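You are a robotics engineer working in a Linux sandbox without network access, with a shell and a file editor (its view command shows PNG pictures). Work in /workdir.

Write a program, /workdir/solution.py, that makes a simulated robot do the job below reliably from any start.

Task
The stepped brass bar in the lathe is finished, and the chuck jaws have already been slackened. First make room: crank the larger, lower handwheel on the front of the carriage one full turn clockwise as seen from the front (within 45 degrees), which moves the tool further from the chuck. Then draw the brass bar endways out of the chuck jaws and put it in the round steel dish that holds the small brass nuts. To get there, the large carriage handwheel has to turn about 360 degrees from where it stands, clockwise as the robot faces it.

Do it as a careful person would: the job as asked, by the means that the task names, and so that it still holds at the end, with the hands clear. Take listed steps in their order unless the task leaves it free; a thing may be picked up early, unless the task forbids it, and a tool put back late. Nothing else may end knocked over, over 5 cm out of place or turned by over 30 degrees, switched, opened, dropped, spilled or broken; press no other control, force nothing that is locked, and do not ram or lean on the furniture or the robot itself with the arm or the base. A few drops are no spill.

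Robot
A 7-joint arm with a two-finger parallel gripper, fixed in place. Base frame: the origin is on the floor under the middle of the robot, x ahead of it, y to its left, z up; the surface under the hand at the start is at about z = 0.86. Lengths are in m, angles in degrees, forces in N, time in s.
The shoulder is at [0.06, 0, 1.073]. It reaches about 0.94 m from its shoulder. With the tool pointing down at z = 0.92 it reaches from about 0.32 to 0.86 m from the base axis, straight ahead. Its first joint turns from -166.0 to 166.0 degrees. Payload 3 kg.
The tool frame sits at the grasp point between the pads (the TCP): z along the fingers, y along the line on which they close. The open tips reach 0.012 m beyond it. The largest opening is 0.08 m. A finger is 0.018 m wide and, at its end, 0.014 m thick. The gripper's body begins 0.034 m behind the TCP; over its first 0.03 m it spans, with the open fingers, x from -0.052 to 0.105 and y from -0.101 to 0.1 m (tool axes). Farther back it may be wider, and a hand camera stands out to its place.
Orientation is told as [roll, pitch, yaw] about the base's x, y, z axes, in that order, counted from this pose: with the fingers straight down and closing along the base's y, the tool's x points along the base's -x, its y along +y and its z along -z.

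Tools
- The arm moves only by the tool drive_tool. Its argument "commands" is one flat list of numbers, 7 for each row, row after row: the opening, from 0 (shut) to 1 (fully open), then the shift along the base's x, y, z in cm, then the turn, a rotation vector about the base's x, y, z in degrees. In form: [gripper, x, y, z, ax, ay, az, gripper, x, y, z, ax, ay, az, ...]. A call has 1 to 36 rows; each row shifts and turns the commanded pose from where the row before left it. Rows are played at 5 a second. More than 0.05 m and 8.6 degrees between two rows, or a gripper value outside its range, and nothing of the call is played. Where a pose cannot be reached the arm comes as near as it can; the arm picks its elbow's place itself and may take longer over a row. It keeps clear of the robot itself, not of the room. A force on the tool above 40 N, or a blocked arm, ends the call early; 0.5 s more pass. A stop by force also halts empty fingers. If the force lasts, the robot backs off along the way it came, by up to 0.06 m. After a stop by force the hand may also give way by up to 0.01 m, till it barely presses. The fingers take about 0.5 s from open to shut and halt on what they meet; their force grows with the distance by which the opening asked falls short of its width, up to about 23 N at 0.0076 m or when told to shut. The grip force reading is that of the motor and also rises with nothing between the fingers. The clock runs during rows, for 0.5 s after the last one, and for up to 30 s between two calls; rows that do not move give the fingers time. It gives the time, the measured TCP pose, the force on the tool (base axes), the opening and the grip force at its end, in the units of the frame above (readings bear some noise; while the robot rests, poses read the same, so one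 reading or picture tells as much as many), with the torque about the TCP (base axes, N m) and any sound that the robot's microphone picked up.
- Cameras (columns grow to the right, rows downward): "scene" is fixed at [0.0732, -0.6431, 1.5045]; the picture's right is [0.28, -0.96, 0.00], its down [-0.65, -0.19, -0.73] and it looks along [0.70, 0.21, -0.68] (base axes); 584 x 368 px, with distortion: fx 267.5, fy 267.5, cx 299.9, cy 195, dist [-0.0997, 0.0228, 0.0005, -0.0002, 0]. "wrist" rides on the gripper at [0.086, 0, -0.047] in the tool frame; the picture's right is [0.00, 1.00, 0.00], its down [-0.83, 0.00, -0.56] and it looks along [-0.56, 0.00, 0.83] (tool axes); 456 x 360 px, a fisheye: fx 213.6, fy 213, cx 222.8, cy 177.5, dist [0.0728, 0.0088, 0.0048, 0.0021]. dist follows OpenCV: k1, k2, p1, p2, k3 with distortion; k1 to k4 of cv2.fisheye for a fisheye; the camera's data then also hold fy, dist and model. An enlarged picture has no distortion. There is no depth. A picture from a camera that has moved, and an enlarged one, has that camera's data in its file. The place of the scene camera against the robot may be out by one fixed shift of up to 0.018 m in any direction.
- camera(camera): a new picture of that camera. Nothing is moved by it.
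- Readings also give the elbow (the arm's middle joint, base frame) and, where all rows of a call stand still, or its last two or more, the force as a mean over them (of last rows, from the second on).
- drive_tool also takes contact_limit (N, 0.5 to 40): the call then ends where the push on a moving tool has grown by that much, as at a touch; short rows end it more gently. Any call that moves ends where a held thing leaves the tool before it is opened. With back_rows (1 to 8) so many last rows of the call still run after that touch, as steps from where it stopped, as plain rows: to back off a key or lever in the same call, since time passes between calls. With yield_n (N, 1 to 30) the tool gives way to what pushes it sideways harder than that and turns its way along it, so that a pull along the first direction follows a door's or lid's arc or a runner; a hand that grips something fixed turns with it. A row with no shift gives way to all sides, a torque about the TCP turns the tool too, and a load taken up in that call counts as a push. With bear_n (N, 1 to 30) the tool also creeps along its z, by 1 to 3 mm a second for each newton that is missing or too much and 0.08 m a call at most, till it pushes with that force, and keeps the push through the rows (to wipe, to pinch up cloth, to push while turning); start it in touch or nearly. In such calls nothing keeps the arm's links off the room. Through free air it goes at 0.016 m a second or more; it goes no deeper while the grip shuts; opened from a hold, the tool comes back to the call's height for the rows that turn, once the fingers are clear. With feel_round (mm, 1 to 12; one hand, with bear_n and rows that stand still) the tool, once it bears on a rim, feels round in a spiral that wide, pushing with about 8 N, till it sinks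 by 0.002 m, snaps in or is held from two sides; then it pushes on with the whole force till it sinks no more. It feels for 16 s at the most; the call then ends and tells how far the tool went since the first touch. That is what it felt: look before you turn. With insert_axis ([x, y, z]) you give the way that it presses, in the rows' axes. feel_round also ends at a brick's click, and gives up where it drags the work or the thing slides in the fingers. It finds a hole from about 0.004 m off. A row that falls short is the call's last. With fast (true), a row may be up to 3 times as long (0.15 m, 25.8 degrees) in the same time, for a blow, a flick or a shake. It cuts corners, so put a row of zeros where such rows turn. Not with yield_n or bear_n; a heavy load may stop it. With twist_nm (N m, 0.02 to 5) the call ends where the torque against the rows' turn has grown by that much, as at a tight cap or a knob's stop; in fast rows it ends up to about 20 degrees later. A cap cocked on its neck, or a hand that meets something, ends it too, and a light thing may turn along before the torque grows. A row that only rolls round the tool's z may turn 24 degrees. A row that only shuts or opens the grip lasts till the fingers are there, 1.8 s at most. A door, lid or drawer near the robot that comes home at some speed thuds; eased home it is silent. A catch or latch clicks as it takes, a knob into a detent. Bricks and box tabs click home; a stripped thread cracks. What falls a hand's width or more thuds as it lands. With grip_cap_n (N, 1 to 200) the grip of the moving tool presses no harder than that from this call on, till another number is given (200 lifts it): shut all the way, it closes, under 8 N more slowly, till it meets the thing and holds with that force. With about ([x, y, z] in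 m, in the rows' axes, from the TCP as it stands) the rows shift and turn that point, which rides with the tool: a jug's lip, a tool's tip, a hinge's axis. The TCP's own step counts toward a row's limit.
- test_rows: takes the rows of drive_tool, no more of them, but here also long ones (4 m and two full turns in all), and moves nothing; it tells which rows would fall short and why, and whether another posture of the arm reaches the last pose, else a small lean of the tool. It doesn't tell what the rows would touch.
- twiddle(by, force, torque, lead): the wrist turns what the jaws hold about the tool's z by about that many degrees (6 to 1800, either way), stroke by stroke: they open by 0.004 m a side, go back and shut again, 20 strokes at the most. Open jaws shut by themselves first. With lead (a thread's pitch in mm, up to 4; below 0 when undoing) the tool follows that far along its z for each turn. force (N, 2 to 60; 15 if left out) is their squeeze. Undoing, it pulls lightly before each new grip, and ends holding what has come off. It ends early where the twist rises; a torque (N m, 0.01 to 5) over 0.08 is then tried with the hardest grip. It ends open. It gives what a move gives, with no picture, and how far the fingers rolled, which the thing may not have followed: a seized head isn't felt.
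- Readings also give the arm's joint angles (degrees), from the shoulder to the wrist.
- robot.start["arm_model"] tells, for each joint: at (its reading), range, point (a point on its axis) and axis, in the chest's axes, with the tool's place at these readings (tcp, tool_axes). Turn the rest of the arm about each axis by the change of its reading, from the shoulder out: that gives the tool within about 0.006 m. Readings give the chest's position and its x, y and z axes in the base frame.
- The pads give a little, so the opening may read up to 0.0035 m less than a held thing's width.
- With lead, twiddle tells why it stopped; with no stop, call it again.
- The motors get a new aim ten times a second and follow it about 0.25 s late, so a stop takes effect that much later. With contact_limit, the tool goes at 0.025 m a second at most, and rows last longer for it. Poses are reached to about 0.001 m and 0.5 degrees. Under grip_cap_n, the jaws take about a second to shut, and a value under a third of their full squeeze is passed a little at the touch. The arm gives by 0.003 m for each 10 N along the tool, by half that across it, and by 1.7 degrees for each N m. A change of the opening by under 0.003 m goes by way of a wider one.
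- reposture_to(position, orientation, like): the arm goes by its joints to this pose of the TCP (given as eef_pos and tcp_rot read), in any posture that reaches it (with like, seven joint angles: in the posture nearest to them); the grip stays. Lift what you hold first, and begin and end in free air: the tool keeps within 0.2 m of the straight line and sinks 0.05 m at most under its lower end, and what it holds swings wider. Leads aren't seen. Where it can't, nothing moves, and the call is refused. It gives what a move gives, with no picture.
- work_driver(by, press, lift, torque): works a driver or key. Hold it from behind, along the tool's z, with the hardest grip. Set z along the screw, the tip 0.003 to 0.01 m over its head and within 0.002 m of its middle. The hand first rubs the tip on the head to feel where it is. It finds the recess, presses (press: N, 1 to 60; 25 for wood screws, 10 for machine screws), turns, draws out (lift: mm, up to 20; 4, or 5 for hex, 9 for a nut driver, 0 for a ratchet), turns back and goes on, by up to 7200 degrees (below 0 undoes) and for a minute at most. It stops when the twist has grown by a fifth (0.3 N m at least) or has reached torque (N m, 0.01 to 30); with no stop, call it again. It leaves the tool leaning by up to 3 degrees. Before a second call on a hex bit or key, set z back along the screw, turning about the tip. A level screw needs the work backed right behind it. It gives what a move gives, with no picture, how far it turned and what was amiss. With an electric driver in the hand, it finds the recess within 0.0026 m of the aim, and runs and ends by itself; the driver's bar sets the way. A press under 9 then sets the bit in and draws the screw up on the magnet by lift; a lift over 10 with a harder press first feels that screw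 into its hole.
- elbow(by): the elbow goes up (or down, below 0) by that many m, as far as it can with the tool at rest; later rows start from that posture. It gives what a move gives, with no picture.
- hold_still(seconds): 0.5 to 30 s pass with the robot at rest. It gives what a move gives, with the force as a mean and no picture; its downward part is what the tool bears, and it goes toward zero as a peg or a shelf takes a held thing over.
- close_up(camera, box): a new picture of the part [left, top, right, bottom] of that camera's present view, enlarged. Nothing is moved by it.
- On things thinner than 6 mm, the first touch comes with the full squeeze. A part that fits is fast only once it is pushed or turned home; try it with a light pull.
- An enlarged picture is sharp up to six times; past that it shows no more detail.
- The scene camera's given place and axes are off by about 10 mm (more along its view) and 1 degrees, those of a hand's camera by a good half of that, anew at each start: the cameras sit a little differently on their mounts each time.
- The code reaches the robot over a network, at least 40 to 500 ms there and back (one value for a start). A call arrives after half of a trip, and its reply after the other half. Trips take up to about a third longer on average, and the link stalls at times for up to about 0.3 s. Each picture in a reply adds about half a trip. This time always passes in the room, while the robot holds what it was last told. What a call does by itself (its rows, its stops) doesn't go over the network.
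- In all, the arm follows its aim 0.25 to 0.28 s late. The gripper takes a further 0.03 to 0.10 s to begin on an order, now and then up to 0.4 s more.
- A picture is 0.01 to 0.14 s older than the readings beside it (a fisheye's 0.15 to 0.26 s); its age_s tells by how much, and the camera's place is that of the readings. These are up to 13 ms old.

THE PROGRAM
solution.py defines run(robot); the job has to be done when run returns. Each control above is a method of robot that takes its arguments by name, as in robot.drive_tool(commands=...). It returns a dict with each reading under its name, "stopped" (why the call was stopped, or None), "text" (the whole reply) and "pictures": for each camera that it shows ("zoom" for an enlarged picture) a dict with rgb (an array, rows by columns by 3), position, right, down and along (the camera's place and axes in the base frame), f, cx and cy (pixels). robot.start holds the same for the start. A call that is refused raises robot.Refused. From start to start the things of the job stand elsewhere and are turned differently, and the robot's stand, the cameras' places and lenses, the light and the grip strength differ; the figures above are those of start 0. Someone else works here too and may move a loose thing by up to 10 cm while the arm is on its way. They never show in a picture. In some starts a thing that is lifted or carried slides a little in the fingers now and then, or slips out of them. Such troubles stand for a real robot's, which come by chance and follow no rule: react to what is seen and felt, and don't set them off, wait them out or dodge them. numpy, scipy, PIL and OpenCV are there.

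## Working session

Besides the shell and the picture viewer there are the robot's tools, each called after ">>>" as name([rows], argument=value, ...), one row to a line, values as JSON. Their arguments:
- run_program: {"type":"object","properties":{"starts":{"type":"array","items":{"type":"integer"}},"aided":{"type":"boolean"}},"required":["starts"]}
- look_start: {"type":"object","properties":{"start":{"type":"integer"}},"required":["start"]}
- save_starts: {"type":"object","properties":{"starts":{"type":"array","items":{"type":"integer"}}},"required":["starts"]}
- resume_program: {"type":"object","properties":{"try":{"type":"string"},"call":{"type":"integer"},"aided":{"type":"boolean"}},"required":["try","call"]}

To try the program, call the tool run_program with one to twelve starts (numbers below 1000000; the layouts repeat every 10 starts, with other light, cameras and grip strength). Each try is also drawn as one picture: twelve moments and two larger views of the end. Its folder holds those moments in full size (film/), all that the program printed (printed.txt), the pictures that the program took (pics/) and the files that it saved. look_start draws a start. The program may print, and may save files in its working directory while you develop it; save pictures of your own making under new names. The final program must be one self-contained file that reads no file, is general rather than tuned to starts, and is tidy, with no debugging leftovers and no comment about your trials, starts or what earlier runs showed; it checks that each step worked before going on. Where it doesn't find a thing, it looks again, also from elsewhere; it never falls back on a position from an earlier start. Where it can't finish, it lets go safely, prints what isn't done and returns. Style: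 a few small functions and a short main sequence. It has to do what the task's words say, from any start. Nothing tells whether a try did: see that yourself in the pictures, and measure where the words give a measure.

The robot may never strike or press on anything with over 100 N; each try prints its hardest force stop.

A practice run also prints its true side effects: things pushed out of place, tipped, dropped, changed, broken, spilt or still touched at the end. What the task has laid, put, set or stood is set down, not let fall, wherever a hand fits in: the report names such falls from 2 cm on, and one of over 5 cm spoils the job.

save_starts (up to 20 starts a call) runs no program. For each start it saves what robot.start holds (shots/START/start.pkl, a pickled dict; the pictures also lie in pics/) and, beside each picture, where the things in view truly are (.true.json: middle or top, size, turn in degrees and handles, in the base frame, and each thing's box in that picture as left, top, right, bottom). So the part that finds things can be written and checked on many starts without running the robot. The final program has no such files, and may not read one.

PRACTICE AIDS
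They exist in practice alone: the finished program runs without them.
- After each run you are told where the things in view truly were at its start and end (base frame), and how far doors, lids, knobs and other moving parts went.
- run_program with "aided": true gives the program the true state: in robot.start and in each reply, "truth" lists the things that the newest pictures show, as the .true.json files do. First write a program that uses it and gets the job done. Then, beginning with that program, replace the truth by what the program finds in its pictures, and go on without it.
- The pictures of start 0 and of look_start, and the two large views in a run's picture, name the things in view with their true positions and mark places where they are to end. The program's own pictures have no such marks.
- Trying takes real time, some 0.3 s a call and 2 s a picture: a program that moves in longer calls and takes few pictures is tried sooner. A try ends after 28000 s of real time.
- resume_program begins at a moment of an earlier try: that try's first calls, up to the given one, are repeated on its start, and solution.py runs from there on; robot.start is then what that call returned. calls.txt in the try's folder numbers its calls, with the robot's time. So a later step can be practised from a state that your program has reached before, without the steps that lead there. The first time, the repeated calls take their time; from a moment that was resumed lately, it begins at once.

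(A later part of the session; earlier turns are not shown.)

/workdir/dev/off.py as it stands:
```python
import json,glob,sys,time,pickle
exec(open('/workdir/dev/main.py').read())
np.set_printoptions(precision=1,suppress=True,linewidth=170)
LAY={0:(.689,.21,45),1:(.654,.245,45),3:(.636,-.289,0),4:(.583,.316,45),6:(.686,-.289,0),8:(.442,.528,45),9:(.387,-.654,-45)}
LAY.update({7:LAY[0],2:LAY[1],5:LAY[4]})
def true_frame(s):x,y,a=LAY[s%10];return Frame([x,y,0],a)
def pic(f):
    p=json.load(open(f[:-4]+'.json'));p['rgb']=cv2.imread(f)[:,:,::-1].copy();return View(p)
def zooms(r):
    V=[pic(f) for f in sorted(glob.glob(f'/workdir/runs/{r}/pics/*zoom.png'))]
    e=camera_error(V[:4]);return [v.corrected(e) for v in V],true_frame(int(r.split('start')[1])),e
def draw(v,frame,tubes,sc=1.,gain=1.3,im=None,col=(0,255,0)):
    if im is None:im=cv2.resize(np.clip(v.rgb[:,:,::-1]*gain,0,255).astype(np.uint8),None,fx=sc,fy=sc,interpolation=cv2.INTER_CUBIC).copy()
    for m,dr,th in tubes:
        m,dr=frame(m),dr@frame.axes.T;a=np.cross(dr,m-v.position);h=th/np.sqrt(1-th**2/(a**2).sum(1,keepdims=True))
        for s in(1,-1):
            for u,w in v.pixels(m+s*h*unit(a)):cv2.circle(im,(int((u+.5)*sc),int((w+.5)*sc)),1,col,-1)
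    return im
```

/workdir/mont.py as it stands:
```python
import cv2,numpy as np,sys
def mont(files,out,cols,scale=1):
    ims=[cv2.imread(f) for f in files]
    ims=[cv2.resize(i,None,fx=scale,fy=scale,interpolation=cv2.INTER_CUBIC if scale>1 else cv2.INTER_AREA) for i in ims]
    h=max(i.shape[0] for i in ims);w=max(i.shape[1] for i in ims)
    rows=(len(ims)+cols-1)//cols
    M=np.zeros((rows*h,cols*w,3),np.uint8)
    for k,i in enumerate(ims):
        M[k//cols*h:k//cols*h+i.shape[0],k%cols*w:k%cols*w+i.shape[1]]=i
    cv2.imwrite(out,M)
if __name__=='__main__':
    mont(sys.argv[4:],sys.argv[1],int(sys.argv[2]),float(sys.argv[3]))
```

>>> run_program(starts=[51230,7311,260412,9153,33784,480215,6626,117737,84448,905559])

```text
start 51230: the program ran to its end; ended at 178 s after 120 calls; force stops 0; side effects: none; picture: runs/056_start51230/film.png
truly, at the start (base frame, m): large carriage handwheel middle [0.676, 0.196, 0.92], turned to 1890.0 degrees (shut 0.0, open 360.0); stepped brass bar middle [0.627, 0.447, 1.051], turned 45.0 degrees; steel parts dish middle [0.32, 0.204, 0.881], turned -168.0 degrees; cross slide handwheel middle [0.662, 0.161, 0.998], turned to 0.0 degrees (shut 0.0, open 360.0); tool post lever middle [0.709, 0.242, 1.101], turned to 0.0 degrees (shut 0.0, open 90.0); top slide middle [0.739, 0.246, 1.038], slid to -0.0 (shut -0.008, open 0.03); small top slide handwheel middle [0.817, 0.167, 1.033], turned to 0.0 degrees (shut 0.0, open 360.0); swarf-covered tool holder middle [0.705, 0.3, 1.073], turned -45.0 degrees; feed lever middle [0.739, 0.137, 0.93], turned to 0.0 degrees (shut 0.0, open 50.0); cross slide middle [0.754, 0.251, 1.004], slid to 0.0 (shut -0.02, open 0.012); tailstock clamp lever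 middle [0.914, 0.087, 1.043], turned to 0.0 degrees (shut 0.0, open 60.0); tailstock quill middle [0.867, 0.208, 1.052], slid to 0.0 (shut 0.0, open 0.036)
truly, at the end (base frame, m): large carriage handwheel middle [0.69, 0.182, 0.92], turned to 2251.0 degrees (shut 0.0, open 360.0); stepped brass bar middle [0.326, 0.197, 0.878], turned -149.0 degrees; steel parts dish middle [0.32, 0.204, 0.881], turned -168.0 degrees; spare union nut middle [0.337, 0.223, 0.878], turned -99.0 degrees; spare union nut middle [0.344, 0.193, 0.878], turned -118.0 degrees; spare union nut middle [0.306, 0.226, 0.878], turned -76.0 degrees; spare union nut middle [0.317, 0.178, 0.878], turned -145.0 degrees; spare union nut middle [0.294, 0.198, 0.878], turned -168.0 degrees; direction switch middle [0.429, 0.451, 0.985], turned to 45.0 degrees (shut -45.0, open 45.0); red stop button middle [0.427, 0.453, 0.932], slid to -0.0 (shut 0.0, open 0.005); speed dial middle [0.375, 0.505, 0.987], turned to 40.0 degrees (shut -120.0, open 120.0); green start button middle [0.372, 0.51, 0.932], slid to -0.0 (shut 0.0, open 0.005); chuck jaw middle [0.61, 0.433, 1.045], slid to 0.0008 (shut -0.001, open 0.009); lathe chuck middle [0.599, 0.475, 1.052], turned to -0.0 degrees (shut 0.0, open 360.0); chuck jaw middle [0.629, 0.453, 1.075], slid to 0.0008 (shut -0.001, open 0.009); cross slide handwheel middle [0.676, 0.147, 0.998], turned to 0.2 degrees (shut 0.0, open 360.0)
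truly, parts that move: large carriage handwheel turns from 0 (shut) to 360 (open) degrees: 1890 at the start, 1889 to 2251 on the way, 2251 at the end; cross slide handwheel turns from 0 (shut) to 360 (open) degrees: 0 at the start, 0 to 0.2 on the way, 0.2 at the end; tool post lever turns from 0 (shut) to 90 (open) degrees: 0 at the start, 0 to 0 on the way, 0 at the end; top slide slides from -8 (shut) to 30 (open) mm: -0 at the start, -0 to -0 on the way, -0 at the end; small top slide handwheel turns from 0 (shut) to 360 (open) degrees: 0 at the start, 0 to 0 on the way, -0 at the end; feed lever turns from 0 (shut) to 50 (open) degrees: 0 at the start, 0 to 0.1 on the way, 0.1 at the end; cross slide slides from -20 (shut) to 12 (open) mm: 0 at the start, 0 to 0 on the way, 0 at the end; tailstock clamp lever turns from 0 (shut) to 60 (open) degrees: 0 at the start, 0 to 0 on the way, 0 at the end

start 7311: the program ran to its end; ended at 174 s after 120 calls; force stops 0; side effects: none; picture: runs/056_start7311/film.png
truly, at the start (base frame, m): large carriage handwheel middle [0.64, 0.232, 0.92], turned to 1890.0 degrees (shut 0.0, open 360.0); stepped brass bar middle [0.591, 0.483, 1.051], turned 45.0 degrees; steel parts dish middle [0.163, 0.33, 0.881], turned 40.0 degrees; cross slide handwheel middle [0.626, 0.197, 0.998], turned to 0.0 degrees (shut 0.0, open 360.0)
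truly, at the end (base frame, m): large carriage handwheel middle [0.654, 0.218, 0.92], turned to 2251.7 degrees (shut 0.0, open 360.0); stepped brass bar middle [0.173, 0.33, 0.878], turned -116.0 degrees; steel parts dish middle [0.163, 0.33, 0.881], turned 40.0 degrees; spare union nut middle [0.183, 0.347, 0.878], turned 40.0 degrees; spare union nut middle [0.153, 0.354, 0.878], turned 63.0 degrees; spare union nut middle [0.186, 0.317, 0.878], turned 131.0 degrees; spare union nut middle [0.137, 0.328, 0.878], turned 86.0 degrees; spare union nut middle [0.157, 0.305, 0.878], turned 109.0 degrees; speed dial middle [0.34, 0.541, 0.987], turned to 40.0 degrees (shut -120.0, open 120.0); direction switch middle [0.394, 0.486, 0.985], turned to 45.0 degrees (shut -45.0, open 45.0); green start button middle [0.336, 0.546, 0.932], slid to -0.0 (shut 0.0, open 0.005); red stop button middle [0.392, 0.488, 0.932], slid to -0.0 (shut 0.0, open 0.005); red isolator switch middle [0.138, 0.625, 0.93], turned to 90.0 degrees (shut 0.0, open 90.0); black rubber mat middle [0.47, 0.613, 1.127], turned -45.0 degrees; belt door middle [0.369, 0.711, 1.015], turned to 0.0 degrees (shut 0.0, open 88.0); chuck jaw middle [0.574, 0.469, 1.045], slid to 0.0008 (shut -0.001, open 0.009)
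truly, parts that move: large carriage handwheel turns from 0 (shut) to 360 (open) degrees: 1890 at the start, 1889.8 to 2251.7 on the way, 2251.7 at the end; cross slide handwheel turns from 0 (shut) to 360 (open) degrees: 0 at the start, 0 to 0.2 on the way, 0.2 at the end; direction switch turns from -45 (shut) to 45 (open) degrees: 45 at the start, 45 to 45 on the way, 45 at the end; speed dial turns from -120 (shut) to 120 (open) degrees: 40 at the start, 40 to 40 on the way, 40 at the end; chuck jaw slides from -1 (shut) to 9 (open) mm: 0.8 at the start, 0.8 to 0.8 on the way, 0.8 at the end; lathe chuck turns from 0 (shut) to 360 (open) degrees: -0 at the start, -0 to -0 on the way, -0 at the end; red stop button slides from 0 (shut) to 5 (open) mm: -0 at the start, -0 to -0 on the way, -0 at the end; tool post lever turns from 0 (shut) to 90 (open) degrees: 0 at the start, 0 to 0 on the way, 0 at the end

start 260412: the program ran to its end; ended at 214 s after 136 calls; force stops 0; side effects: none; picture: runs/056_start260412/film.png
truly, at the start (base frame, m): large carriage handwheel middle [0.64, 0.231, 0.92], turned to 1890.0 degrees (shut 0.0, open 360.0); stepped brass bar middle [0.592, 0.483, 1.051], turned 45.0 degrees; steel parts dish middle [0.296, 0.218, 0.881], turned -35.0 degrees; tool post lever middle [0.673, 0.278, 1.101], turned to 0.0 degrees (shut 0.0, open 90.0); cross slide handwheel middle [0.626, 0.197, 0.998], turned to 0.0 degrees (shut 0.0, open 360.0); swarf-covered tool holder middle [0.67, 0.335, 1.073], turned -45.0 degrees; top slide middle [0.703, 0.282, 1.038], slid to -0.0 (shut -0.008, open 0.03); spare union nut middle [0.317, 0.203, 0.878], turned -35.0 degrees; spare union nut middle [0.316, 0.233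, 0.878], turned -12.0 degrees; spare union nut middle [0.288, 0.193, 0.878], turned 57.0 degrees; chuck jaw middle [0.574, 0.469, 1.045], slid to 0.0008 (shut -0.001, open 0.009); spare union nut middle [0.287, 0.242, 0.878], turned 11.0 degrees; spare union nut middle [0.27, 0.217, 0.878], turned 34.0 degrees; cross slide middle [0.719, 0.286, 1.004], slid to 0.0 (shut -0.02, open 0.012); chuck jaw middle [0.594, 0.488, 1.075], slid to 0.0008 (shut -0.001, open 0.009); direction switch middle [0.394, 0.486, 0.985], turned to 45.0 degrees (shut -45.0, open 45.0)
truly, at the end (base frame, m): large carriage handwheel middle [0.654, 0.217, 0.92], turned to 2251.6 degrees (shut 0.0, open 360.0); stepped brass bar middle [0.301, 0.188, 0.878], turned 99.0 degrees; steel parts dish middle [0.298, 0.212, 0.881], turned -36.0 degrees; cross slide handwheel middle [0.64, 0.183, 0.998], turned to 0.2 degrees (shut 0.0, open 360.0); tool post lever middle [0.688, 0.264, 1.101], turned to 0.0 degrees (shut 0.0, open 90.0); small top slide handwheel middle [0.796, 0.189, 1.033], turned to 0.0 degrees (shut 0.0, open 360.0); top slide middle [0.718, 0.267, 1.038], slid to -0.0 (shut -0.008, open 0.03); feed lever middle [0.718, 0.158, 0.93], turned to 0.1 degrees (shut 0.0, open 50.0); swarf-covered tool holder middle [0.684, 0.321, 1.073], turned -45.0 degrees; cross slide middle [0.733, 0.272, 1.004], slid to 0.0 (shut -0.02, open 0.012); tailstock clamp lever middle [0.879, 0.122, 1.043], turned to 0.0 degrees (shut 0.0, open 60.0); tailstock quill middle [0.832, 0.243, 1.052], slid to 0.0 (shut 0.0, open 0.036); lathe carriage middle [0.76, 0.285, 0.967], slid to 0.1251 (shut -0.024, open 0.13); tailstock middle [0.91, 0.169, 1.002], slid to -0.04 (shut -0.04, open 0.14); spare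 union nut middle [0.318, 0.202, 0.878], turned -31.0 degrees
truly, parts that move: large carriage handwheel turns from 0 (shut) to 360 (open) degrees: 1890 at the start, 1888.1 to 2251.6 on the way, 2251.6 at the end; tool post lever turns from 0 (shut) to 90 (open) degrees: 0 at the start, 0 to 0 on the way, 0 at the end; cross slide handwheel turns from 0 (shut) to 360 (open) degrees: 0 at the start, 0 to 0.2 on the way, 0.2 at the end; top slide slides from -8 (shut) to 30 (open) mm: -0 at the start, -0 to -0 on the way, -0 at the end; chuck jaw slides from -1 (shut) to 9 (open) mm: 0.8 at the start, 0.8 to 0.8 on the way, 0.8 at the end; cross slide slides from -20 (shut) to 12 (open) mm: 0 at the start, 0 to 0 on the way, 0 at the end; direction switch turns from -45 (shut) to 45 (open) degrees: 45 at the start, 45 to 45 on the way, 45 at the end; lathe chuck turns from 0 (shut) to 360 (open) degrees: -0 at the start, -0 to -0 on the way, -0 at the end
Not done: lay the bar in the dish. Reason: the bar was not found in the dish or on the bench.

start 9153: the program ran to its end; ended at 211 s after 117 calls; force stops 0; side effects: none; picture: runs/056_start9153/film.png
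truly, at the start (base frame, m): large carriage handwheel middle [0.616, -0.289, 0.92], turned to 1890.0 degrees (shut 0.0, open 360.0); stepped brass bar middle [0.76, -0.077, 1.051], turned 0.0 degrees; steel parts dish middle [0.448, 0.032, 0.881], turned -24.0 degrees; black rubber mat middle [0.766, 0.101, 1.127], turned -90.0 degrees; direction switch middle [0.622, 0.065, 0.985], turned to 45.0 degrees (shut -45.0, open 45.0); chuck jaw middle [0.765, -0.075, 1.075], slid to 0.0008 (shut -0.001, open 0.009); chuck jaw middle [0.738, -0.075, 1.045], slid to 0.0008 (shut -0.001, open 0.009); lathe chuck middle [0.759, -0.038, 1.052], turned to -0.0 degrees (shut 0.0, open 360.0); speed dial middle [0.623, 0.142, 0.987], turned to 40.0 degrees (shut -120.0, open 120.0); tool post lever middle [0.673, -0.28, 1.101], turned to 0.0 degrees (shut 0.0, open 90.0); chuck jaw middle [0.777, -0.075, 1.036], slid to 0.0008 (shut -0.001, open 0.009); swarf-covered tool holder middle [0.71, -0.237, 1.073], turned -90.0 degrees; red stop button middle [0.623, 0.068, 0.932], slid to -0.0 (shut 0.0, open 0.005); green start button middle [0.624, 0.148, 0.932], slid to -0.0 (shut 0.0, open 0.005); spare union nut middle [0.472, 0.021, 0.878], turned -24.0 degrees; spare union nut middle [0.446, 0.006, 0.878], turned 68.0 degrees
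truly, at the end (base frame, m): large carriage handwheel middle [0.616, -0.309, 0.92], turned to 2252.8 degrees (shut 0.0, open 360.0); stepped brass bar middle [0.451, 0.029, 0.878], turned -166.0 degrees; steel parts dish middle [0.448, 0.032, 0.881], turned -24.0 degrees; direction switch middle [0.622, 0.065, 0.985], turned to 45.0 degrees (shut -45.0, open 45.0); speed dial middle [0.623, 0.142, 0.987], turned to 40.0 degrees (shut -120.0, open 120.0); red stop button middle [0.623, 0.068, 0.932], slid to -0.0 (shut 0.0, open 0.005); spare union nut middle [0.472, 0.021, 0.878], turned -24.0 degrees; spare union nut middle [0.465, 0.051, 0.878], turned -1.0 degrees; spare union nut middle [0.445, 0.006, 0.878], turned 68.0 degrees; spare union nut middle [0.434, 0.054, 0.878], turned 21.0 degrees; green start button middle [0.624, 0.148, 0.932], slid to -0.0 (shut 0.0, open 0.005); spare union nut middle [0.423, 0.026, 0.878], turned 45.0 degrees; chuck jaw middle [0.738, -0.075, 1.045], slid to 0.0008 (shut -0.001, open 0.009); lathe chuck middle [0.759, -0.038, 1.052], turned to -0.0 degrees (shut 0.0, open 360.0); black rubber mat middle [0.766, 0.101, 1.127], turned -90.0 degrees; chuck jaw middle [0.765, -0.075, 1.075], slid to 0.0008 (shut -0.001, open 0.009)
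truly, parts that move: large carriage handwheel turns from 0 (shut) to 360 (open) degrees: 1890 at the start, 1889.2 to 2252.8 on the way, 2252.8 at the end; direction switch turns from -45 (shut) to 45 (open) degrees: 45 at the start, 45 to 45 on the way, 45 at the end; chuck jaw slides from -1 (shut) to 9 (open) mm: 0.8 at the start, 0.8 to 0.8 on the way, 0.8 at the end; lathe chuck turns from 0 (shut) to 360 (open) degrees: -0 at the start, -0 to -0 on the way, -0 at the end; speed dial turns from -120 (shut) to 120 (open) degrees: 40 at the start, 40 to 40 on the way, 40 at the end; tool post lever turns from 0 (shut) to 90 (open) degrees: 0 at the start, 0 to 0 on the way, 0 at the end; red stop button slides from 0 (shut) to 5 (open) mm: -0 at the start, -0 to -0 on the way, -0 at the end; green start button slides from 0 (shut) to 5 (open) mm: -0 at the start, -0 to -0 on the way, -0 at the end

start 33784: the program ran to its end; ended at 181 s after 119 calls; force stops 0; side effects: none; picture: runs/056_start33784/film.png
truly, at the start (base frame, m): large carriage handwheel middle [0.569, 0.302, 0.92], turned to 1890.0 degrees (shut 0.0, open 360.0); steel parts dish middle [0.242, 0.255, 0.881], turned -143.0 degrees; black rubber mat middle [0.399, 0.684, 1.127], turned -45.0 degrees; direction switch middle [0.323, 0.557, 0.985], turned to 45.0 degrees (shut -45.0, open 45.0); speed dial middle [0.269, 0.612, 0.987], turned to 40.0 degrees (shut -120.0, open 120.0); lathe chuck middle [0.493, 0.581, 1.052], turned to -0.0 degrees (shut 0.0, open 360.0); chuck jaw middle [0.503, 0.54, 1.045], slid to 0.0008 (shut -0.001, open 0.009); chuck jaw middle [0.523, 0.559, 1.075], slid to 0.0008 (shut -0.001, open 0.009); red stop button middle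 [0.321, 0.559, 0.932], slid to -0.0 (shut 0.0, open 0.005); green start button middle [0.265, 0.617, 0.932], slid to -0.0 (shut 0.0, open 0.005); belt door middle [0.299, 0.782, 1.015], turned to 0.0 degrees (shut 0.0, open 88.0); tool post lever middle [0.603, 0.349, 1.101], turned to 0.0 degrees (shut 0.0, open 90.0); swarf-covered tool holder middle [0.599, 0.406, 1.073], turned -45.0 degrees; spare union nut middle [0.25, 0.28, 0.878], turned -74.0 degrees; red isolator switch middle [0.068, 0.696, 0.93], turned to 90.0 degrees (shut 0.0, open 90.0); spare union nut middle [0.221, 0.27, 0.878], turned -51.0 degrees
truly, at the end (base frame, m): large carriage handwheel middle [0.584, 0.288, 0.92], turned to 2253.8 degrees (shut 0.0, open 360.0); stepped brass bar middle [0.237, 0.255, 0.878], turned -76.0 degrees; steel parts dish middle [0.242, 0.255, 0.881], turned -143.0 degrees; spare union nut middle [0.25, 0.281, 0.878], turned -74.0 degrees; spare union nut middle [0.268, 0.256, 0.878], turned -97.0 degrees; spare union nut middle [0.221, 0.271, 0.878], turned -51.0 degrees; spare union nut middle [0.251, 0.231, 0.878], turned -120.0 degrees; spare union nut middle [0.222, 0.24, 0.878], turned -143.0 degrees; direction switch middle [0.323, 0.557, 0.985], turned to 45.0 degrees (shut -45.0, open 45.0); cross slide handwheel middle [0.57, 0.253, 0.998], turned to 0.2 degrees (shut 0.0, open 360.0); red stop button middle [0.321, 0.559, 0.932], slid to -0.0 (shut 0.0, open 0.005); chuck jaw middle [0.503, 0.54, 1.045], slid to 0.0008 (shut -0.001, open 0.009); speed dial middle [0.269, 0.612, 0.987], turned to 40.0 degrees (shut -120.0, open 120.0); swarf-covered tool holder middle [0.613, 0.392, 1.073], turned -45.0 degrees; tool post lever middle [0.617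, 0.335, 1.101], turned to 0.0 degrees (shut 0.0, open 90.0); lathe chuck middle [0.493, 0.581, 1.052], turned to -0.0 degrees (shut 0.0, open 360.0)
truly, parts that move: large carriage handwheel turns from 0 (shut) to 360 (open) degrees: 1890 at the start, 1890 to 2253.8 on the way, 2253.8 at the end; direction switch turns from -45 (shut) to 45 (open) degrees: 45 at the start, 45 to 45 on the way, 45 at the end; speed dial turns from -120 (shut) to 120 (open) degrees: 40 at the start, 40 to 40 on the way, 40 at the end; lathe chuck turns from 0 (shut) to 360 (open) degrees: -0 at the start, -0 to -0 on the way, -0 at the end; chuck jaw slides from -1 (shut) to 9 (open) mm: 0.8 at the start, 0.8 to 0.8 on the way, 0.8 at the end; red stop button slides from 0 (shut) to 5 (open) mm: -0 at the start, -0 to -0 on the way, -0 at the end; green start button slides from 0 (shut) to 5 (open) mm: -0 at the start, -0 to -0 on the way, -0 at the end; belt door turns from 0 (shut) to 88 (open) degrees: 0 at the start, 0 to 0 on the way, 0 at the end

start 480215: the program ran to its end; ended at 184 s after 117 calls; force stops 0; side effects: none; picture: runs/056_start480215/film.png
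truly, at the start (base frame, m): large carriage handwheel middle [0.569, 0.302, 0.92], turned to 1890.0 degrees (shut 0.0, open 360.0); stepped brass bar middle [0.521, 0.553, 1.051], turned 45.0 degrees; steel parts dish middle [0.193, 0.404, 0.881], turned -136.0 degrees; direction switch middle [0.323, 0.557, 0.985], turned to 45.0 degrees (shut -45.0, open 45.0); speed dial middle [0.269, 0.611, 0.987], turned to 40.0 degrees (shut -120.0, open 120.0); black rubber mat middle [0.4, 0.684, 1.127], turned -45.0 degrees; red stop button middle [0.321, 0.559, 0.932], slid to -0.0 (shut 0.0, open 0.005); chuck jaw middle [0.504, 0.539, 1.045], slid to 0.0008 (shut -0.001, open 0.009); lathe chuck middle [0.493, 0.581, 1.052], turned to -0.0 degrees (shut 0.0, open 360.0); green start button middle [0.266, 0.616, 0.932], slid to -0.0 (shut 0.0, open 0.005); chuck jaw middle [0.523, 0.559, 1.075], slid to 0.0008 (shut -0.001, open 0.009); spare union nut middle [0.197, 0.429, 0.878], turned -67.0 degrees; spare union nut middle [0.219, 0.408, 0.878], turned -90.0 degrees; spare union nut middle [0.17, 0.415, 0.878], turned -44.0 degrees; spare union nut middle [0.205, 0.381, 0.878], turned -113.0 degrees; spare union nut middle [0.174, 0.386, 0.878], turned -135.0 degrees
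truly, at the end (base frame, m): large carriage handwheel middle [0.584, 0.288, 0.92], turned to 2252.2 degrees (shut 0.0, open 360.0); stepped brass bar middle [0.193, 0.399, 0.878], turned 82.0 degrees; steel parts dish middle [0.193, 0.404, 0.881], turned -136.0 degrees; direction switch middle [0.323, 0.557, 0.985], turned to 45.0 degrees (shut -45.0, open 45.0); speed dial middle [0.269, 0.611, 0.987], turned to 40.0 degrees (shut -120.0, open 120.0); red stop button middle [0.321, 0.559, 0.932], slid to -0.0 (shut 0.0, open 0.005); spare union nut middle [0.219, 0.408, 0.878], turned -90.0 degrees; spare union nut middle [0.197, 0.429, 0.878], turned -67.0 degrees; spare union nut middle [0.205, 0.381, 0.878], turned -113.0 degrees; spare union nut middle [0.17, 0.415, 0.878], turned -44.0 degrees; spare union nut middle [0.174, 0.386, 0.878], turned -136.0 degrees; green start button middle [0.266, 0.616, 0.932], slid to -0.0 (shut 0.0, open 0.005); chuck jaw middle [0.504, 0.539, 1.045], slid to 0.0008 (shut -0.001, open 0.009); lathe chuck middle [0.493, 0.581, 1.052], turned to -0.0 degrees (shut 0.0, open 360.0); black rubber mat middle [0.4, 0.684, 1.127], turned -45.0 degrees; chuck jaw middle [0.523, 0.559, 1.075], slid to 0.0008 (shut -0.001, open 0.009)
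truly, parts that move: large carriage handwheel turns from 0 (shut) to 360 (open) degrees: 1890 at the start, 1888.4 to 2252.2 on the way, 2252.2 at the end; direction switch turns from -45 (shut) to 45 (open) degrees: 45 at the start, 45 to 45 on the way, 45 at the end; speed dial turns from -120 (shut) to 120 (open) degrees: 40 at the start, 40 to 40 on the way, 40 at the end; red stop button slides from 0 (shut) to 5 (open) mm: -0 at the start, -0 to -0 on the way, -0 at the end; chuck jaw slides from -1 (shut) to 9 (open) mm: 0.8 at the start, 0.8 to 0.8 on the way, 0.8 at the end; lathe chuck turns from 0 (shut) to 360 (open) degrees: -0 at the start, -0 to -0 on the way, -0 at the end; green start button slides from 0 (shut) to 5 (open) mm: -0 at the start, -0 to -0 on the way, -0 at the end; tool post lever turns from 0 (shut) to 90 (open) degrees: 0 at the start, 0 to 0 on the way, 0 at the end

start 6626: the program ran to its end; ended at 170 s after 117 calls; force stops 0; side effects: none; picture: runs/056_start6626/film.png
truly, at the start (base frame, m): large carriage handwheel middle [0.666, -0.289, 0.92], turned to 1890.0 degrees (shut 0.0, open 360.0); stepped brass bar middle [0.81, -0.077, 1.051], turned 0.0 degrees; steel parts dish middle [0.385, 0.002, 0.881], turned -20.0 degrees; tool post lever middle [0.723, -0.28, 1.101], turned to 0.0 degrees (shut 0.0, open 90.0); cross slide handwheel middle [0.632, -0.304, 0.998], turned to 0.0 degrees (shut 0.0, open 360.0); swarf-covered tool holder middle [0.76, -0.237, 1.073], turned -90.0 degrees; direction switch middle [0.672, 0.065, 0.985], turned to 45.0 degrees (shut -45.0, open 45.0); chuck jaw middle [0.788, -0.075, 1.045], slid to 0.0008 (shut -0.001, open 0.009); chuck jaw middle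 [0.815, -0.075, 1.075], slid to 0.0008 (shut -0.001, open 0.009); lathe chuck middle [0.809, -0.038, 1.052], turned to -0.0 degrees (shut 0.0, open 360.0); spare union nut middle [0.409, -0.007, 0.878], turned -20.0 degrees; spare union nut middle [0.384, -0.024, 0.878], turned 72.0 degrees; top slide middle [0.746, -0.298, 1.038], slid to -0.0 (shut -0.008, open 0.03); black rubber mat middle [0.816, 0.101, 1.127], turned -90.0 degrees; spare union nut middle [0.401, 0.022, 0.878], turned 3.0 degrees; speed dial middle [0.673, 0.142, 0.987], turned to 40.0 degrees (shut -120.0, open 120.0)
truly, at the end (base frame, m): large carriage handwheel middle [0.666, -0.309, 0.92], turned to 2252.8 degrees (shut 0.0, open 360.0); stepped brass bar middle [0.379, 0.003, 0.878], turned -128.0 degrees; steel parts dish middle [0.385, 0.002, 0.881], turned -20.0 degrees; spare union nut middle [0.409, -0.007, 0.878], turned -20.0 degrees; spare union nut middle [0.401, 0.022, 0.878], turned 3.0 degrees; spare union nut middle [0.384, -0.024, 0.878], turned 72.0 degrees; spare union nut middle [0.37, 0.023, 0.878], turned 26.0 degrees; spare union nut middle [0.36, -0.005, 0.878], turned 49.0 degrees; direction switch middle [0.672, 0.065, 0.985], turned to 45.0 degrees (shut -45.0, open 45.0); red stop button middle [0.673, 0.068, 0.932], slid to -0.0 (shut 0.0, open 0.005); speed dial middle [0.673, 0.142, 0.987], turned to 40.0 degrees (shut -120.0, open 120.0); green start button middle [0.674, 0.148, 0.932], slid to -0.0 (shut 0.0, open 0.005); chuck jaw middle [0.788, -0.075, 1.045], slid to 0.0008 (shut -0.001, open 0.009); lathe chuck middle [0.809, -0.038, 1.052], turned to -0.0 degrees (shut 0.0, open 360.0); chuck jaw middle [0.815, -0.075, 1.075], slid to 0.0008 (shut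 -0.001, open 0.009); cross slide handwheel middle [0.632, -0.324, 0.998], turned to 0.2 degrees (shut 0.0, open 360.0)
truly, parts that move: large carriage handwheel turns from 0 (shut) to 360 (open) degrees: 1890 at the start, 1889.1 to 2252.8 on the way, 2252.8 at the end; tool post lever turns from 0 (shut) to 90 (open) degrees: 0 at the start, 0 to 0 on the way, 0 at the end; cross slide handwheel turns from 0 (shut) to 360 (open) degrees: 0 at the start, 0 to 0.2 on the way, 0.2 at the end; direction switch turns from -45 (shut) to 45 (open) degrees: 45 at the start, 45 to 45 on the way, 45 at the end; chuck jaw slides from -1 (shut) to 9 (open) mm: 0.8 at the start, 0.8 to 0.8 on the way, 0.8 at the end; lathe chuck turns from 0 (shut) to 360 (open) degrees: -0 at the start, -0 to -0 on the way, -0 at the end; top slide slides from -8 (shut) to 30 (open) mm: -0 at the start, -0 to -0 on the way, -0 at the end; speed dial turns from -120 (shut) to 120 (open) degrees: 40 at the start, 40 to 40 on the way, 40 at the end

start 117737: the program ran to its end; ended at 175 s after 117 calls; force stops 0; side effects: none; picture: runs/056_start117737/film.png
truly, at the start (base frame, m): large carriage handwheel middle [0.676, 0.196, 0.92], turned to 1890.0 degrees (shut 0.0, open 360.0); stepped brass bar middle [0.627, 0.447, 1.051], turned 45.0 degrees; steel parts dish middle [0.215, 0.412, 0.881], turned -165.0 degrees; direction switch middle [0.429, 0.451, 0.985], turned to 45.0 degrees (shut -45.0, open 45.0); speed dial middle [0.375, 0.505, 0.987], turned to 40.0 degrees (shut -120.0, open 120.0); spare union nut middle [0.214, 0.386, 0.878], turned -142.0 degrees; spare union nut middle [0.239, 0.403, 0.878], turned -119.0 degrees; spare union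 nut middle [0.19, 0.405, 0.878], turned -165.0 degrees; spare union nut middle [0.231, 0.432, 0.878], turned -96.0 degrees; spare union nut middle [0.2, 0.433, 0.878], turned -73.0 degrees; red stop button middle [0.427, 0.453, 0.932], slid to -0.0 (shut 0.0, open 0.005); green start button middle [0.372, 0.51, 0.932], slid to -0.0 (shut 0.0, open 0.005); black rubber mat middle [0.506, 0.578, 1.127], turned -45.0 degrees; red isolator switch middle [0.174, 0.59, 0.93], turned to 90.0 degrees (shut 0.0, open 90.0); chuck jaw middle [0.61, 0.433, 1.045], slid to 0.0008 (shut -0.001, open 0.009); lathe chuck middle [0.599, 0.475, 1.052], turned to -0.0 degrees (shut 0.0, open 360.0)
truly, at the end (base frame, m): large carriage handwheel middle [0.69, 0.182, 0.92], turned to 2253.7 degrees (shut 0.0, open 360.0); stepped brass bar middle [0.22, 0.403, 0.878], turned -168.0 degrees; steel parts dish middle [0.215, 0.412, 0.881], turned -165.0 degrees; speed dial middle [0.375, 0.505, 0.987], turned to 40.0 degrees (shut -120.0, open 120.0); green start button middle [0.372, 0.51, 0.932], slid to -0.0 (shut 0.0, open 0.005); direction switch middle [0.429, 0.451, 0.985], turned to 45.0 degrees (shut -45.0, open 45.0); spare union nut middle [0.231, 0.432, 0.878], turned -96.0 degrees; spare union nut middle [0.239, 0.403, 0.878], turned -119.0 degrees; spare union nut middle [0.2, 0.433, 0.878], turned -73.0 degrees; spare union nut middle [0.214, 0.385, 0.878], turned -142.0 degrees; spare union nut middle [0.19, 0.405, 0.878], turned -165.0 degrees; red isolator switch middle [0.174, 0.59, 0.93], turned to 90.0 degrees (shut 0.0, open 90.0); red stop button middle [0.427, 0.453, 0.932], slid to -0.0 (shut 0.0, open 0.005); belt door middle [0.405, 0.676, 1.015], turned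 to 0.0 degrees (shut 0.0, open 88.0); black rubber mat middle [0.506, 0.578, 1.127], turned -45.0 degrees; lathe chuck middle [0.599, 0.475, 1.052], turned to -0.0 degrees (shut 0.0, open 360.0)
truly, parts that move: large carriage handwheel turns from 0 (shut) to 360 (open) degrees: 1890 at the start, 1890 to 2253.7 on the way, 2253.7 at the end; direction switch turns from -45 (shut) to 45 (open) degrees: 45 at the start, 45 to 45 on the way, 45 at the end; speed dial turns from -120 (shut) to 120 (open) degrees: 40 at the start, 40 to 40 on the way, 40 at the end; red stop button slides from 0 (shut) to 5 (open) mm: -0 at the start, -0 to -0 on the way, -0 at the end; green start button slides from 0 (shut) to 5 (open) mm: -0 at the start, -0 to -0 on the way, -0 at the end; red isolator switch turns from 0 (shut) to 90 (open) degrees: 90 at the start, 90 to 90 on the way, 90 at the end; chuck jaw slides from -1 (shut) to 9 (open) mm: 0.8 at the start, 0.8 to 0.8 on the way, 0.8 at the end; lathe chuck turns from 0 (shut) to 360 (open) degrees: -0 at the start, -0 to -0 on the way, -0 at the end

start 84448: the program ran to its end; ended at 213 s after 117 calls; force stops 0; side effects: none; picture: runs/056_start84448/film.png
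truly, at the start (base frame, m): large carriage handwheel middle [0.428, 0.514, 0.92], turned to 1890.0 degrees (shut 0.0, open 360.0); stepped brass bar middle [0.379, 0.766, 1.051], turned 45.0 degrees; steel parts dish middle [0.15, 0.481, 0.881], turned 69.0 degrees; spare union nut middle [0.128, 0.466, 0.878], turned 115.0 degrees; spare union nut middle [0.157, 0.456, 0.878], turned 138.0 degrees; spare union nut middle [0.129, 0.497, 0.878], turned 92.0 degrees; spare union nut middle [0.176, 0.48, 0.878], turned 161.0 degrees; spare union nut middle [0.159, 0.505, 0.878], turned 69.0 degrees; cross slide handwheel middle [0.414, 0.48, 0.998], turned to 0.0 degrees (shut 0.0, open 360.0); tool post lever middle [0.461, 0.561, 1.101], turned to 0.0 degrees (shut 0.0, open 90.0); direction switch middle [0.182, 0.769, 0.985], turned to 45.0 degrees (shut -45.0, open 45.0)
truly, at the end (base frame, m): large carriage handwheel middle [0.442, 0.5, 0.92], turned to 2252.8 degrees (shut 0.0, open 360.0); stepped brass bar middle [0.157, 0.486, 0.878], turned -61.0 degrees; steel parts dish middle [0.15, 0.481, 0.881], turned 69.0 degrees; spare union nut middle [0.159, 0.505, 0.878], turned 69.0 degrees; spare union nut middle [0.176, 0.48, 0.878], turned 161.0 degrees; spare union nut middle [0.129, 0.497, 0.878], turned 92.0 degrees; spare union nut middle [0.157, 0.456, 0.878], turned 138.0 degrees; spare union nut middle [0.128, 0.466, 0.878], turned 115.0 degrees; cross slide handwheel middle [0.428, 0.466, 0.998], turned to 0.2 degrees (shut 0.0, open 360.0); direction switch middle [0.182, 0.769, 0.985], turned to 45.0 degrees (shut -45.0, open 45.0); swarf-covered tool holder middle [0.472, 0.604, 1.073], turned -45.0 degrees; chuck jaw middle [0.362,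 0.752, 1.045], slid to 0.0008 (shut -0.001, open 0.009); red stop button middle [0.18, 0.771, 0.932], slid to -0.0 (shut 0.0, open 0.005); tool post lever middle [0.475, 0.547, 1.101], turned to 0.0 degrees (shut 0.0, open 90.0); chuck jaw middle [0.382, 0.771, 1.075], slid to 0.0008 (shut -0.001, open 0.009); lathe chuck middle [0.351, 0.793, 1.052], turned to -0.0 degrees (shut 0.0, open 360.0)
truly, parts that move: large carriage handwheel turns from 0 (shut) to 360 (open) degrees: 1890 at the start, 1889.5 to 2252.8 on the way, 2252.8 at the end; cross slide handwheel turns from 0 (shut) to 360 (open) degrees: 0 at the start, 0 to 0.2 on the way, 0.2 at the end; tool post lever turns from 0 (shut) to 90 (open) degrees: 0 at the start, 0 to 0 on the way, 0 at the end; direction switch turns from -45 (shut) to 45 (open) degrees: 45 at the start, 45 to 45 on the way, 45 at the end; chuck jaw slides from -1 (shut) to 9 (open) mm: 0.8 at the start, 0.8 to 0.8 on the way, 0.8 at the end; lathe chuck turns from 0 (shut) to 360 (open) degrees: -0 at the start, -0 to -0 on the way, -0 at the end; red stop button slides from 0 (shut) to 5 (open) mm: -0 at the start, -0 to -0 on the way, -0 at the end; top slide slides from -8 (shut) to 30 (open) mm: -0 at the start, -0 to -0 on the way, -0 at the end

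start 905559: the program ran to its end; ended at 191 s after 117 calls; force stops 0; side effects: none; picture: runs/056_start905559/film.png
truly, at the start (base frame, m): large carriage handwheel middle [0.373, -0.64, 0.92], turned to 1890.0 degrees (shut 0.0, open 360.0); stepped brass bar middle [0.624, -0.591, 1.051], turned -45.0 degrees; steel parts dish middle [0.519, -0.172, 0.881], turned 12.0 degrees; speed dial middle [0.682, -0.34, 0.987], turned to 40.0 degrees (shut -120.0, open 120.0); direction switch middle [0.628, -0.394, 0.985], turned to 45.0 degrees (shut -45.0, open 45.0); green start button middle [0.687, -0.336, 0.932], slid to -0.0 (shut 0.0, open 0.005); red stop button middle [0.63, -0.392, 0.932], slid to -0.0 (shut 0.0, open 0.005)
truly, at the end (base frame, m): large carriage handwheel middle [0.359, -0.654, 0.92], turned to 2252.2 degrees (shut 0.0, open 360.0); stepped brass bar middle [0.517, -0.182, 0.878], turned -173.0 degrees; steel parts dish middle [0.519, -0.172, 0.881], turned 12.0 degrees; speed dial middle [0.682, -0.34, 0.987], turned to 40.0 degrees (shut -120.0, open 120.0); spare union nut middle [0.532, -0.195, 0.878], turned 104.0 degrees; spare union nut middle [0.544, -0.167, 0.878], turned 12.0 degrees; direction switch middle [0.628, -0.394, 0.985], turned to 45.0 degrees (shut -45.0, open 45.0); spare union nut middle [0.502, -0.192, 0.878], turned 81.0 degrees; spare union nut middle [0.522, -0.147, 0.878], turned 35.0 degrees; spare union nut middle [0.495, -0.162, 0.878], turned 58.0 degrees; green start button middle [0.687, -0.336, 0.932], slid to -0.0 (shut 0.0, open 0.005); red stop button middle [0.63, -0.392, 0.932], slid to -0.0 (shut 0.0, open 0.005); red isolator switch middle [0.767, -0.138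, 0.93], turned to 90.0 degrees (shut 0.0, open 90.0); black rubber mat middle [0.755, -0.47, 1.127], turned -135.0 degrees; belt door middle [0.853, -0.369, 1.015], turned to 0.0 degrees (shut 0.0, open 88.0); lathe chuck middle [0.652, -0.563, 1.052], turned to -0.0 degrees (shut 0.0, open 360.0)
truly, parts that move: large carriage handwheel turns from 0 (shut) to 360 (open) degrees: 1890 at the start, 1890 to 2252.2 on the way, 2252.2 at the end; speed dial turns from -120 (shut) to 120 (open) degrees: 40 at the start, 40 to 40 on the way, 40 at the end; direction switch turns from -45 (shut) to 45 (open) degrees: 45 at the start, 45 to 45 on the way, 45 at the end; green start button slides from 0 (shut) to 5 (open) mm: -0 at the start, -0 to -0 on the way, -0 at the end; red stop button slides from 0 (shut) to 5 (open) mm: -0 at the start, -0 to -0 on the way, -0 at the end; tool post lever turns from 0 (shut) to 90 (open) degrees: 0 at the start, 0 to 0 on the way, 0 at the end; cross slide handwheel turns from 0 (shut) to 360 (open) degrees: 0 at the start, 0 to 0.2 on the way, 0.2 at the end; chuck jaw slides from -1 (shut) to 9 (open) mm: 0.8 at the start, 0.8 to 0.8 on the way, 0.8 at the end
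```

```bash
cd /workdir && cut -c1-140 runs/056_start260412/calls.txt | tail -50; ls runs/056_start260412/pics | grep png | tail -22; cat runs/056_start260412/printed.txt
```

```text
87 128.7 s hold_still
88 128.8 s close_up
89 130.2 s drive_tool
90 132.8 s drive_tool
91 133.8 s drive_tool
92 134.6 s drive_tool
93 137.9 s drive_tool
94 138.9 s drive_tool
95 140.9 s drive_tool
96 143.9 s drive_tool
97 145.0 s hold_still
98 145.1 s camera
99 147.6 s drive_tool
100 148.7 s hold_still
101 148.8 s close_up
102 149.1 s test_rows
103 150.9 s drive_tool
104 152.0 s hold_still
105 152.1 s close_up
106 155.4 s drive_tool
107 156.2 s drive_tool
108 157.0 s drive_tool
109 158.0 s drive_tool
110 159.6 s drive_tool
111 160.8 s drive_tool
112 162.4 s drive_tool
113 163.2 s drive_tool
114 165.1 s drive_tool
115 166.2 s hold_still
116 166.3 s camera
117 168.4 s drive_tool
118 169.5 s hold_still
119 169.6 s close_up
120 171.9 s drive_tool
121 172.9 s hold_still
122 173.0 s close_up
123 178.8 s drive_tool
124 179.8 s hold_still
125 179.9 s close_up
126 186.8 s drive_tool
127 187.9 s hold_still
128 188.0 s close_up
129 195.0 s drive_tool
130 196.1 s hold_still
131 196.2 s close_up
132 203.1 s drive_tool
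133 204.2 s hold_still
134 204.3 s close_up
135 209.0 s drive_tool
136 213.5 s drive_tool
000_scene.png
000_wrist.png
004_zoom.png
008_zoom.png
012_zoom.png
015_zoom.png
022_zoom.png
025_zoom.png
094_zoom.png
098_zoom.png
105_zoom.png
109_zoom.png
120_wrist.png
124_zoom.png
128_zoom.png
141_wrist.png
144_zoom.png
147_zoom.png
151_zoom.png
154_zoom.png
158_zoom.png
161_zoom.png
Not done: lay the bar in the dish. Reason: the bar was not found in the dish or on the bench.
```

View /workdir/runs/056_start260412/film.png

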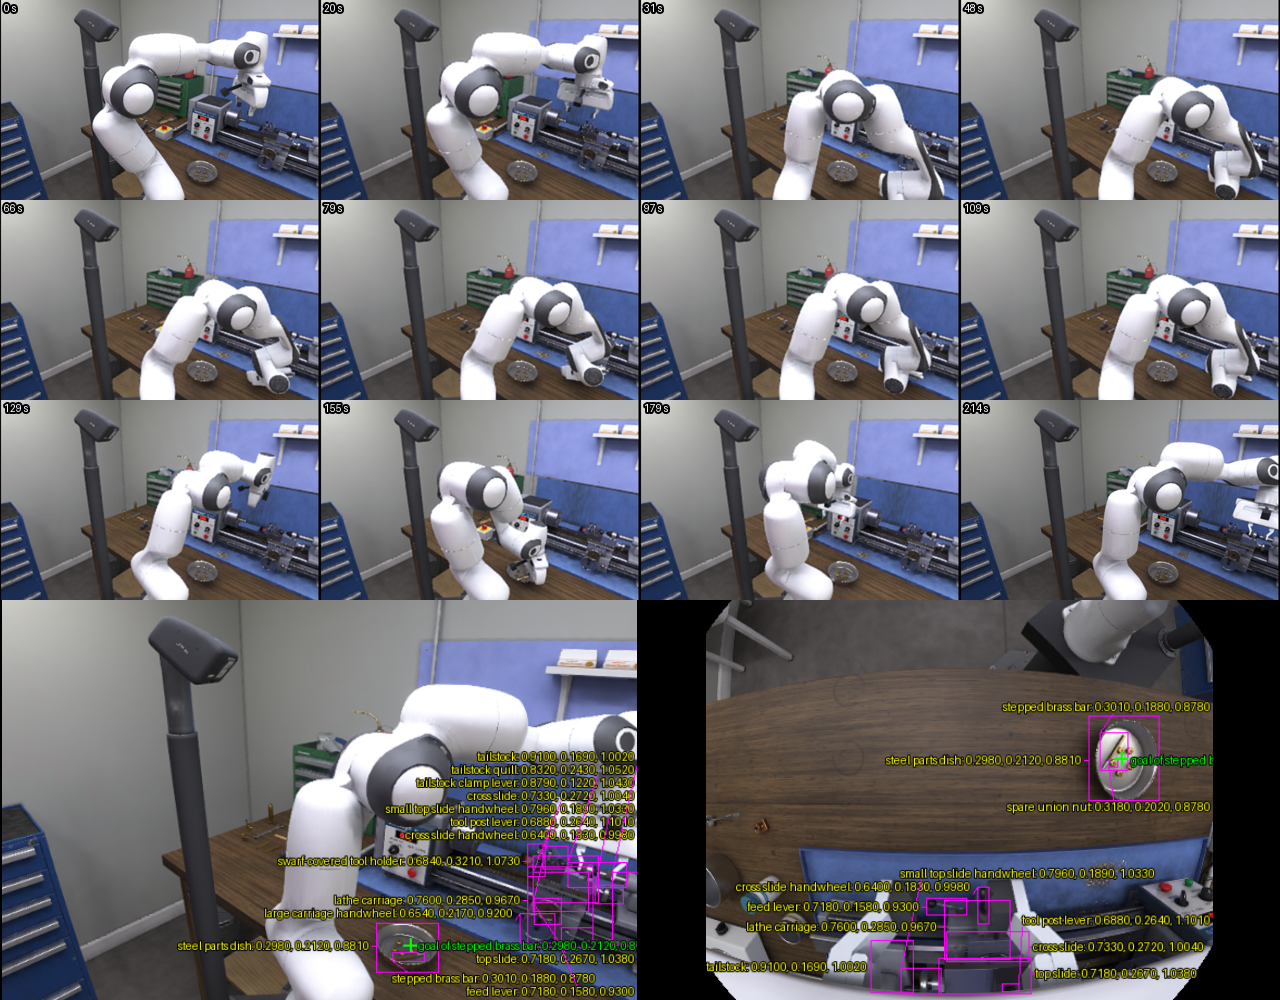

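```bash
cd /workdir && P=runs/056_start260412/pics; python mont.py /tmp/m.png 3 0.9 $P/120_wrist.png $P/124_zoom.png $P/128_zoom.png $P/141_wrist.png $P/144_zoom.png $P/109_zoom.png; cat dev/t14.py; ls runs/056_start260412/film; python -c "
from PIL import Image; print(Image.open('/tmp/m.png').size)"
```

```text
exec(open('/workdir/dev/off.py').read())
from multiprocessing import Pool
DISH={0:(.32,.204),1:(.163,.33),2:(.296,.218),3:(.448,.032),4:(.243,.255),5:(.193,.404),6:(.385,.002),7:(.215,.412),8:(.15,.481),9:(.519,-.172)}
def job(d):
    r=d.split('/')[-1]
    fs=sorted(glob.glob(d+'/pics/*zoom.png'))
    if len(fs)<13:return r+' -'
    V,L,e=zooms(r)
    raw=pic(fs[11]);v=raw.corrected(e)
    wr=pic(sorted(glob.glob(d+'/pics/*wrist.png'))[-1])
    M=(L.axes@DOWN).T@wr.axes
    A=raw.axes@M.T;p=raw.position-A@[.086,0,-.047]
    dish=Frame([*DISH[int(r.split('start')[1])%10],0],L.yaw)
    reach=np.arange(.012,.076,.001)
    steel=np.median(v.yellowness(grid(dish(NUT_TOP*Z),.04,.004)))
    along=v.yellowness(p+(np.outer(reach,X)+.009*Z)@A.T)-steel
    a=reach[np.cumsum(along-.12).argmax()]-.04
    b=reach[np.cumsum(np.sign(along-.12)).argmax()]-.04
    return f'{r:18s} {1000*a:3.0f} {1000*b:3.0f} '+''.join('#' if x>.12 else '.' for x in along)
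if __name__=='__main__':
    for s in Pool(6).map(job,sorted(sum((glob.glob(f'/workdir/runs/{n}_start*') for n in sys.argv[1:]),[]))):print(s)
00_0s.png
01_20s.png
02_31s.png
03_48s.png
04_66s.png
05_79s.png
06_97s.png
07_109s.png
08_129s.png
09_155s.png
10_179s.png
11_214s.png
(1230, 820)
```

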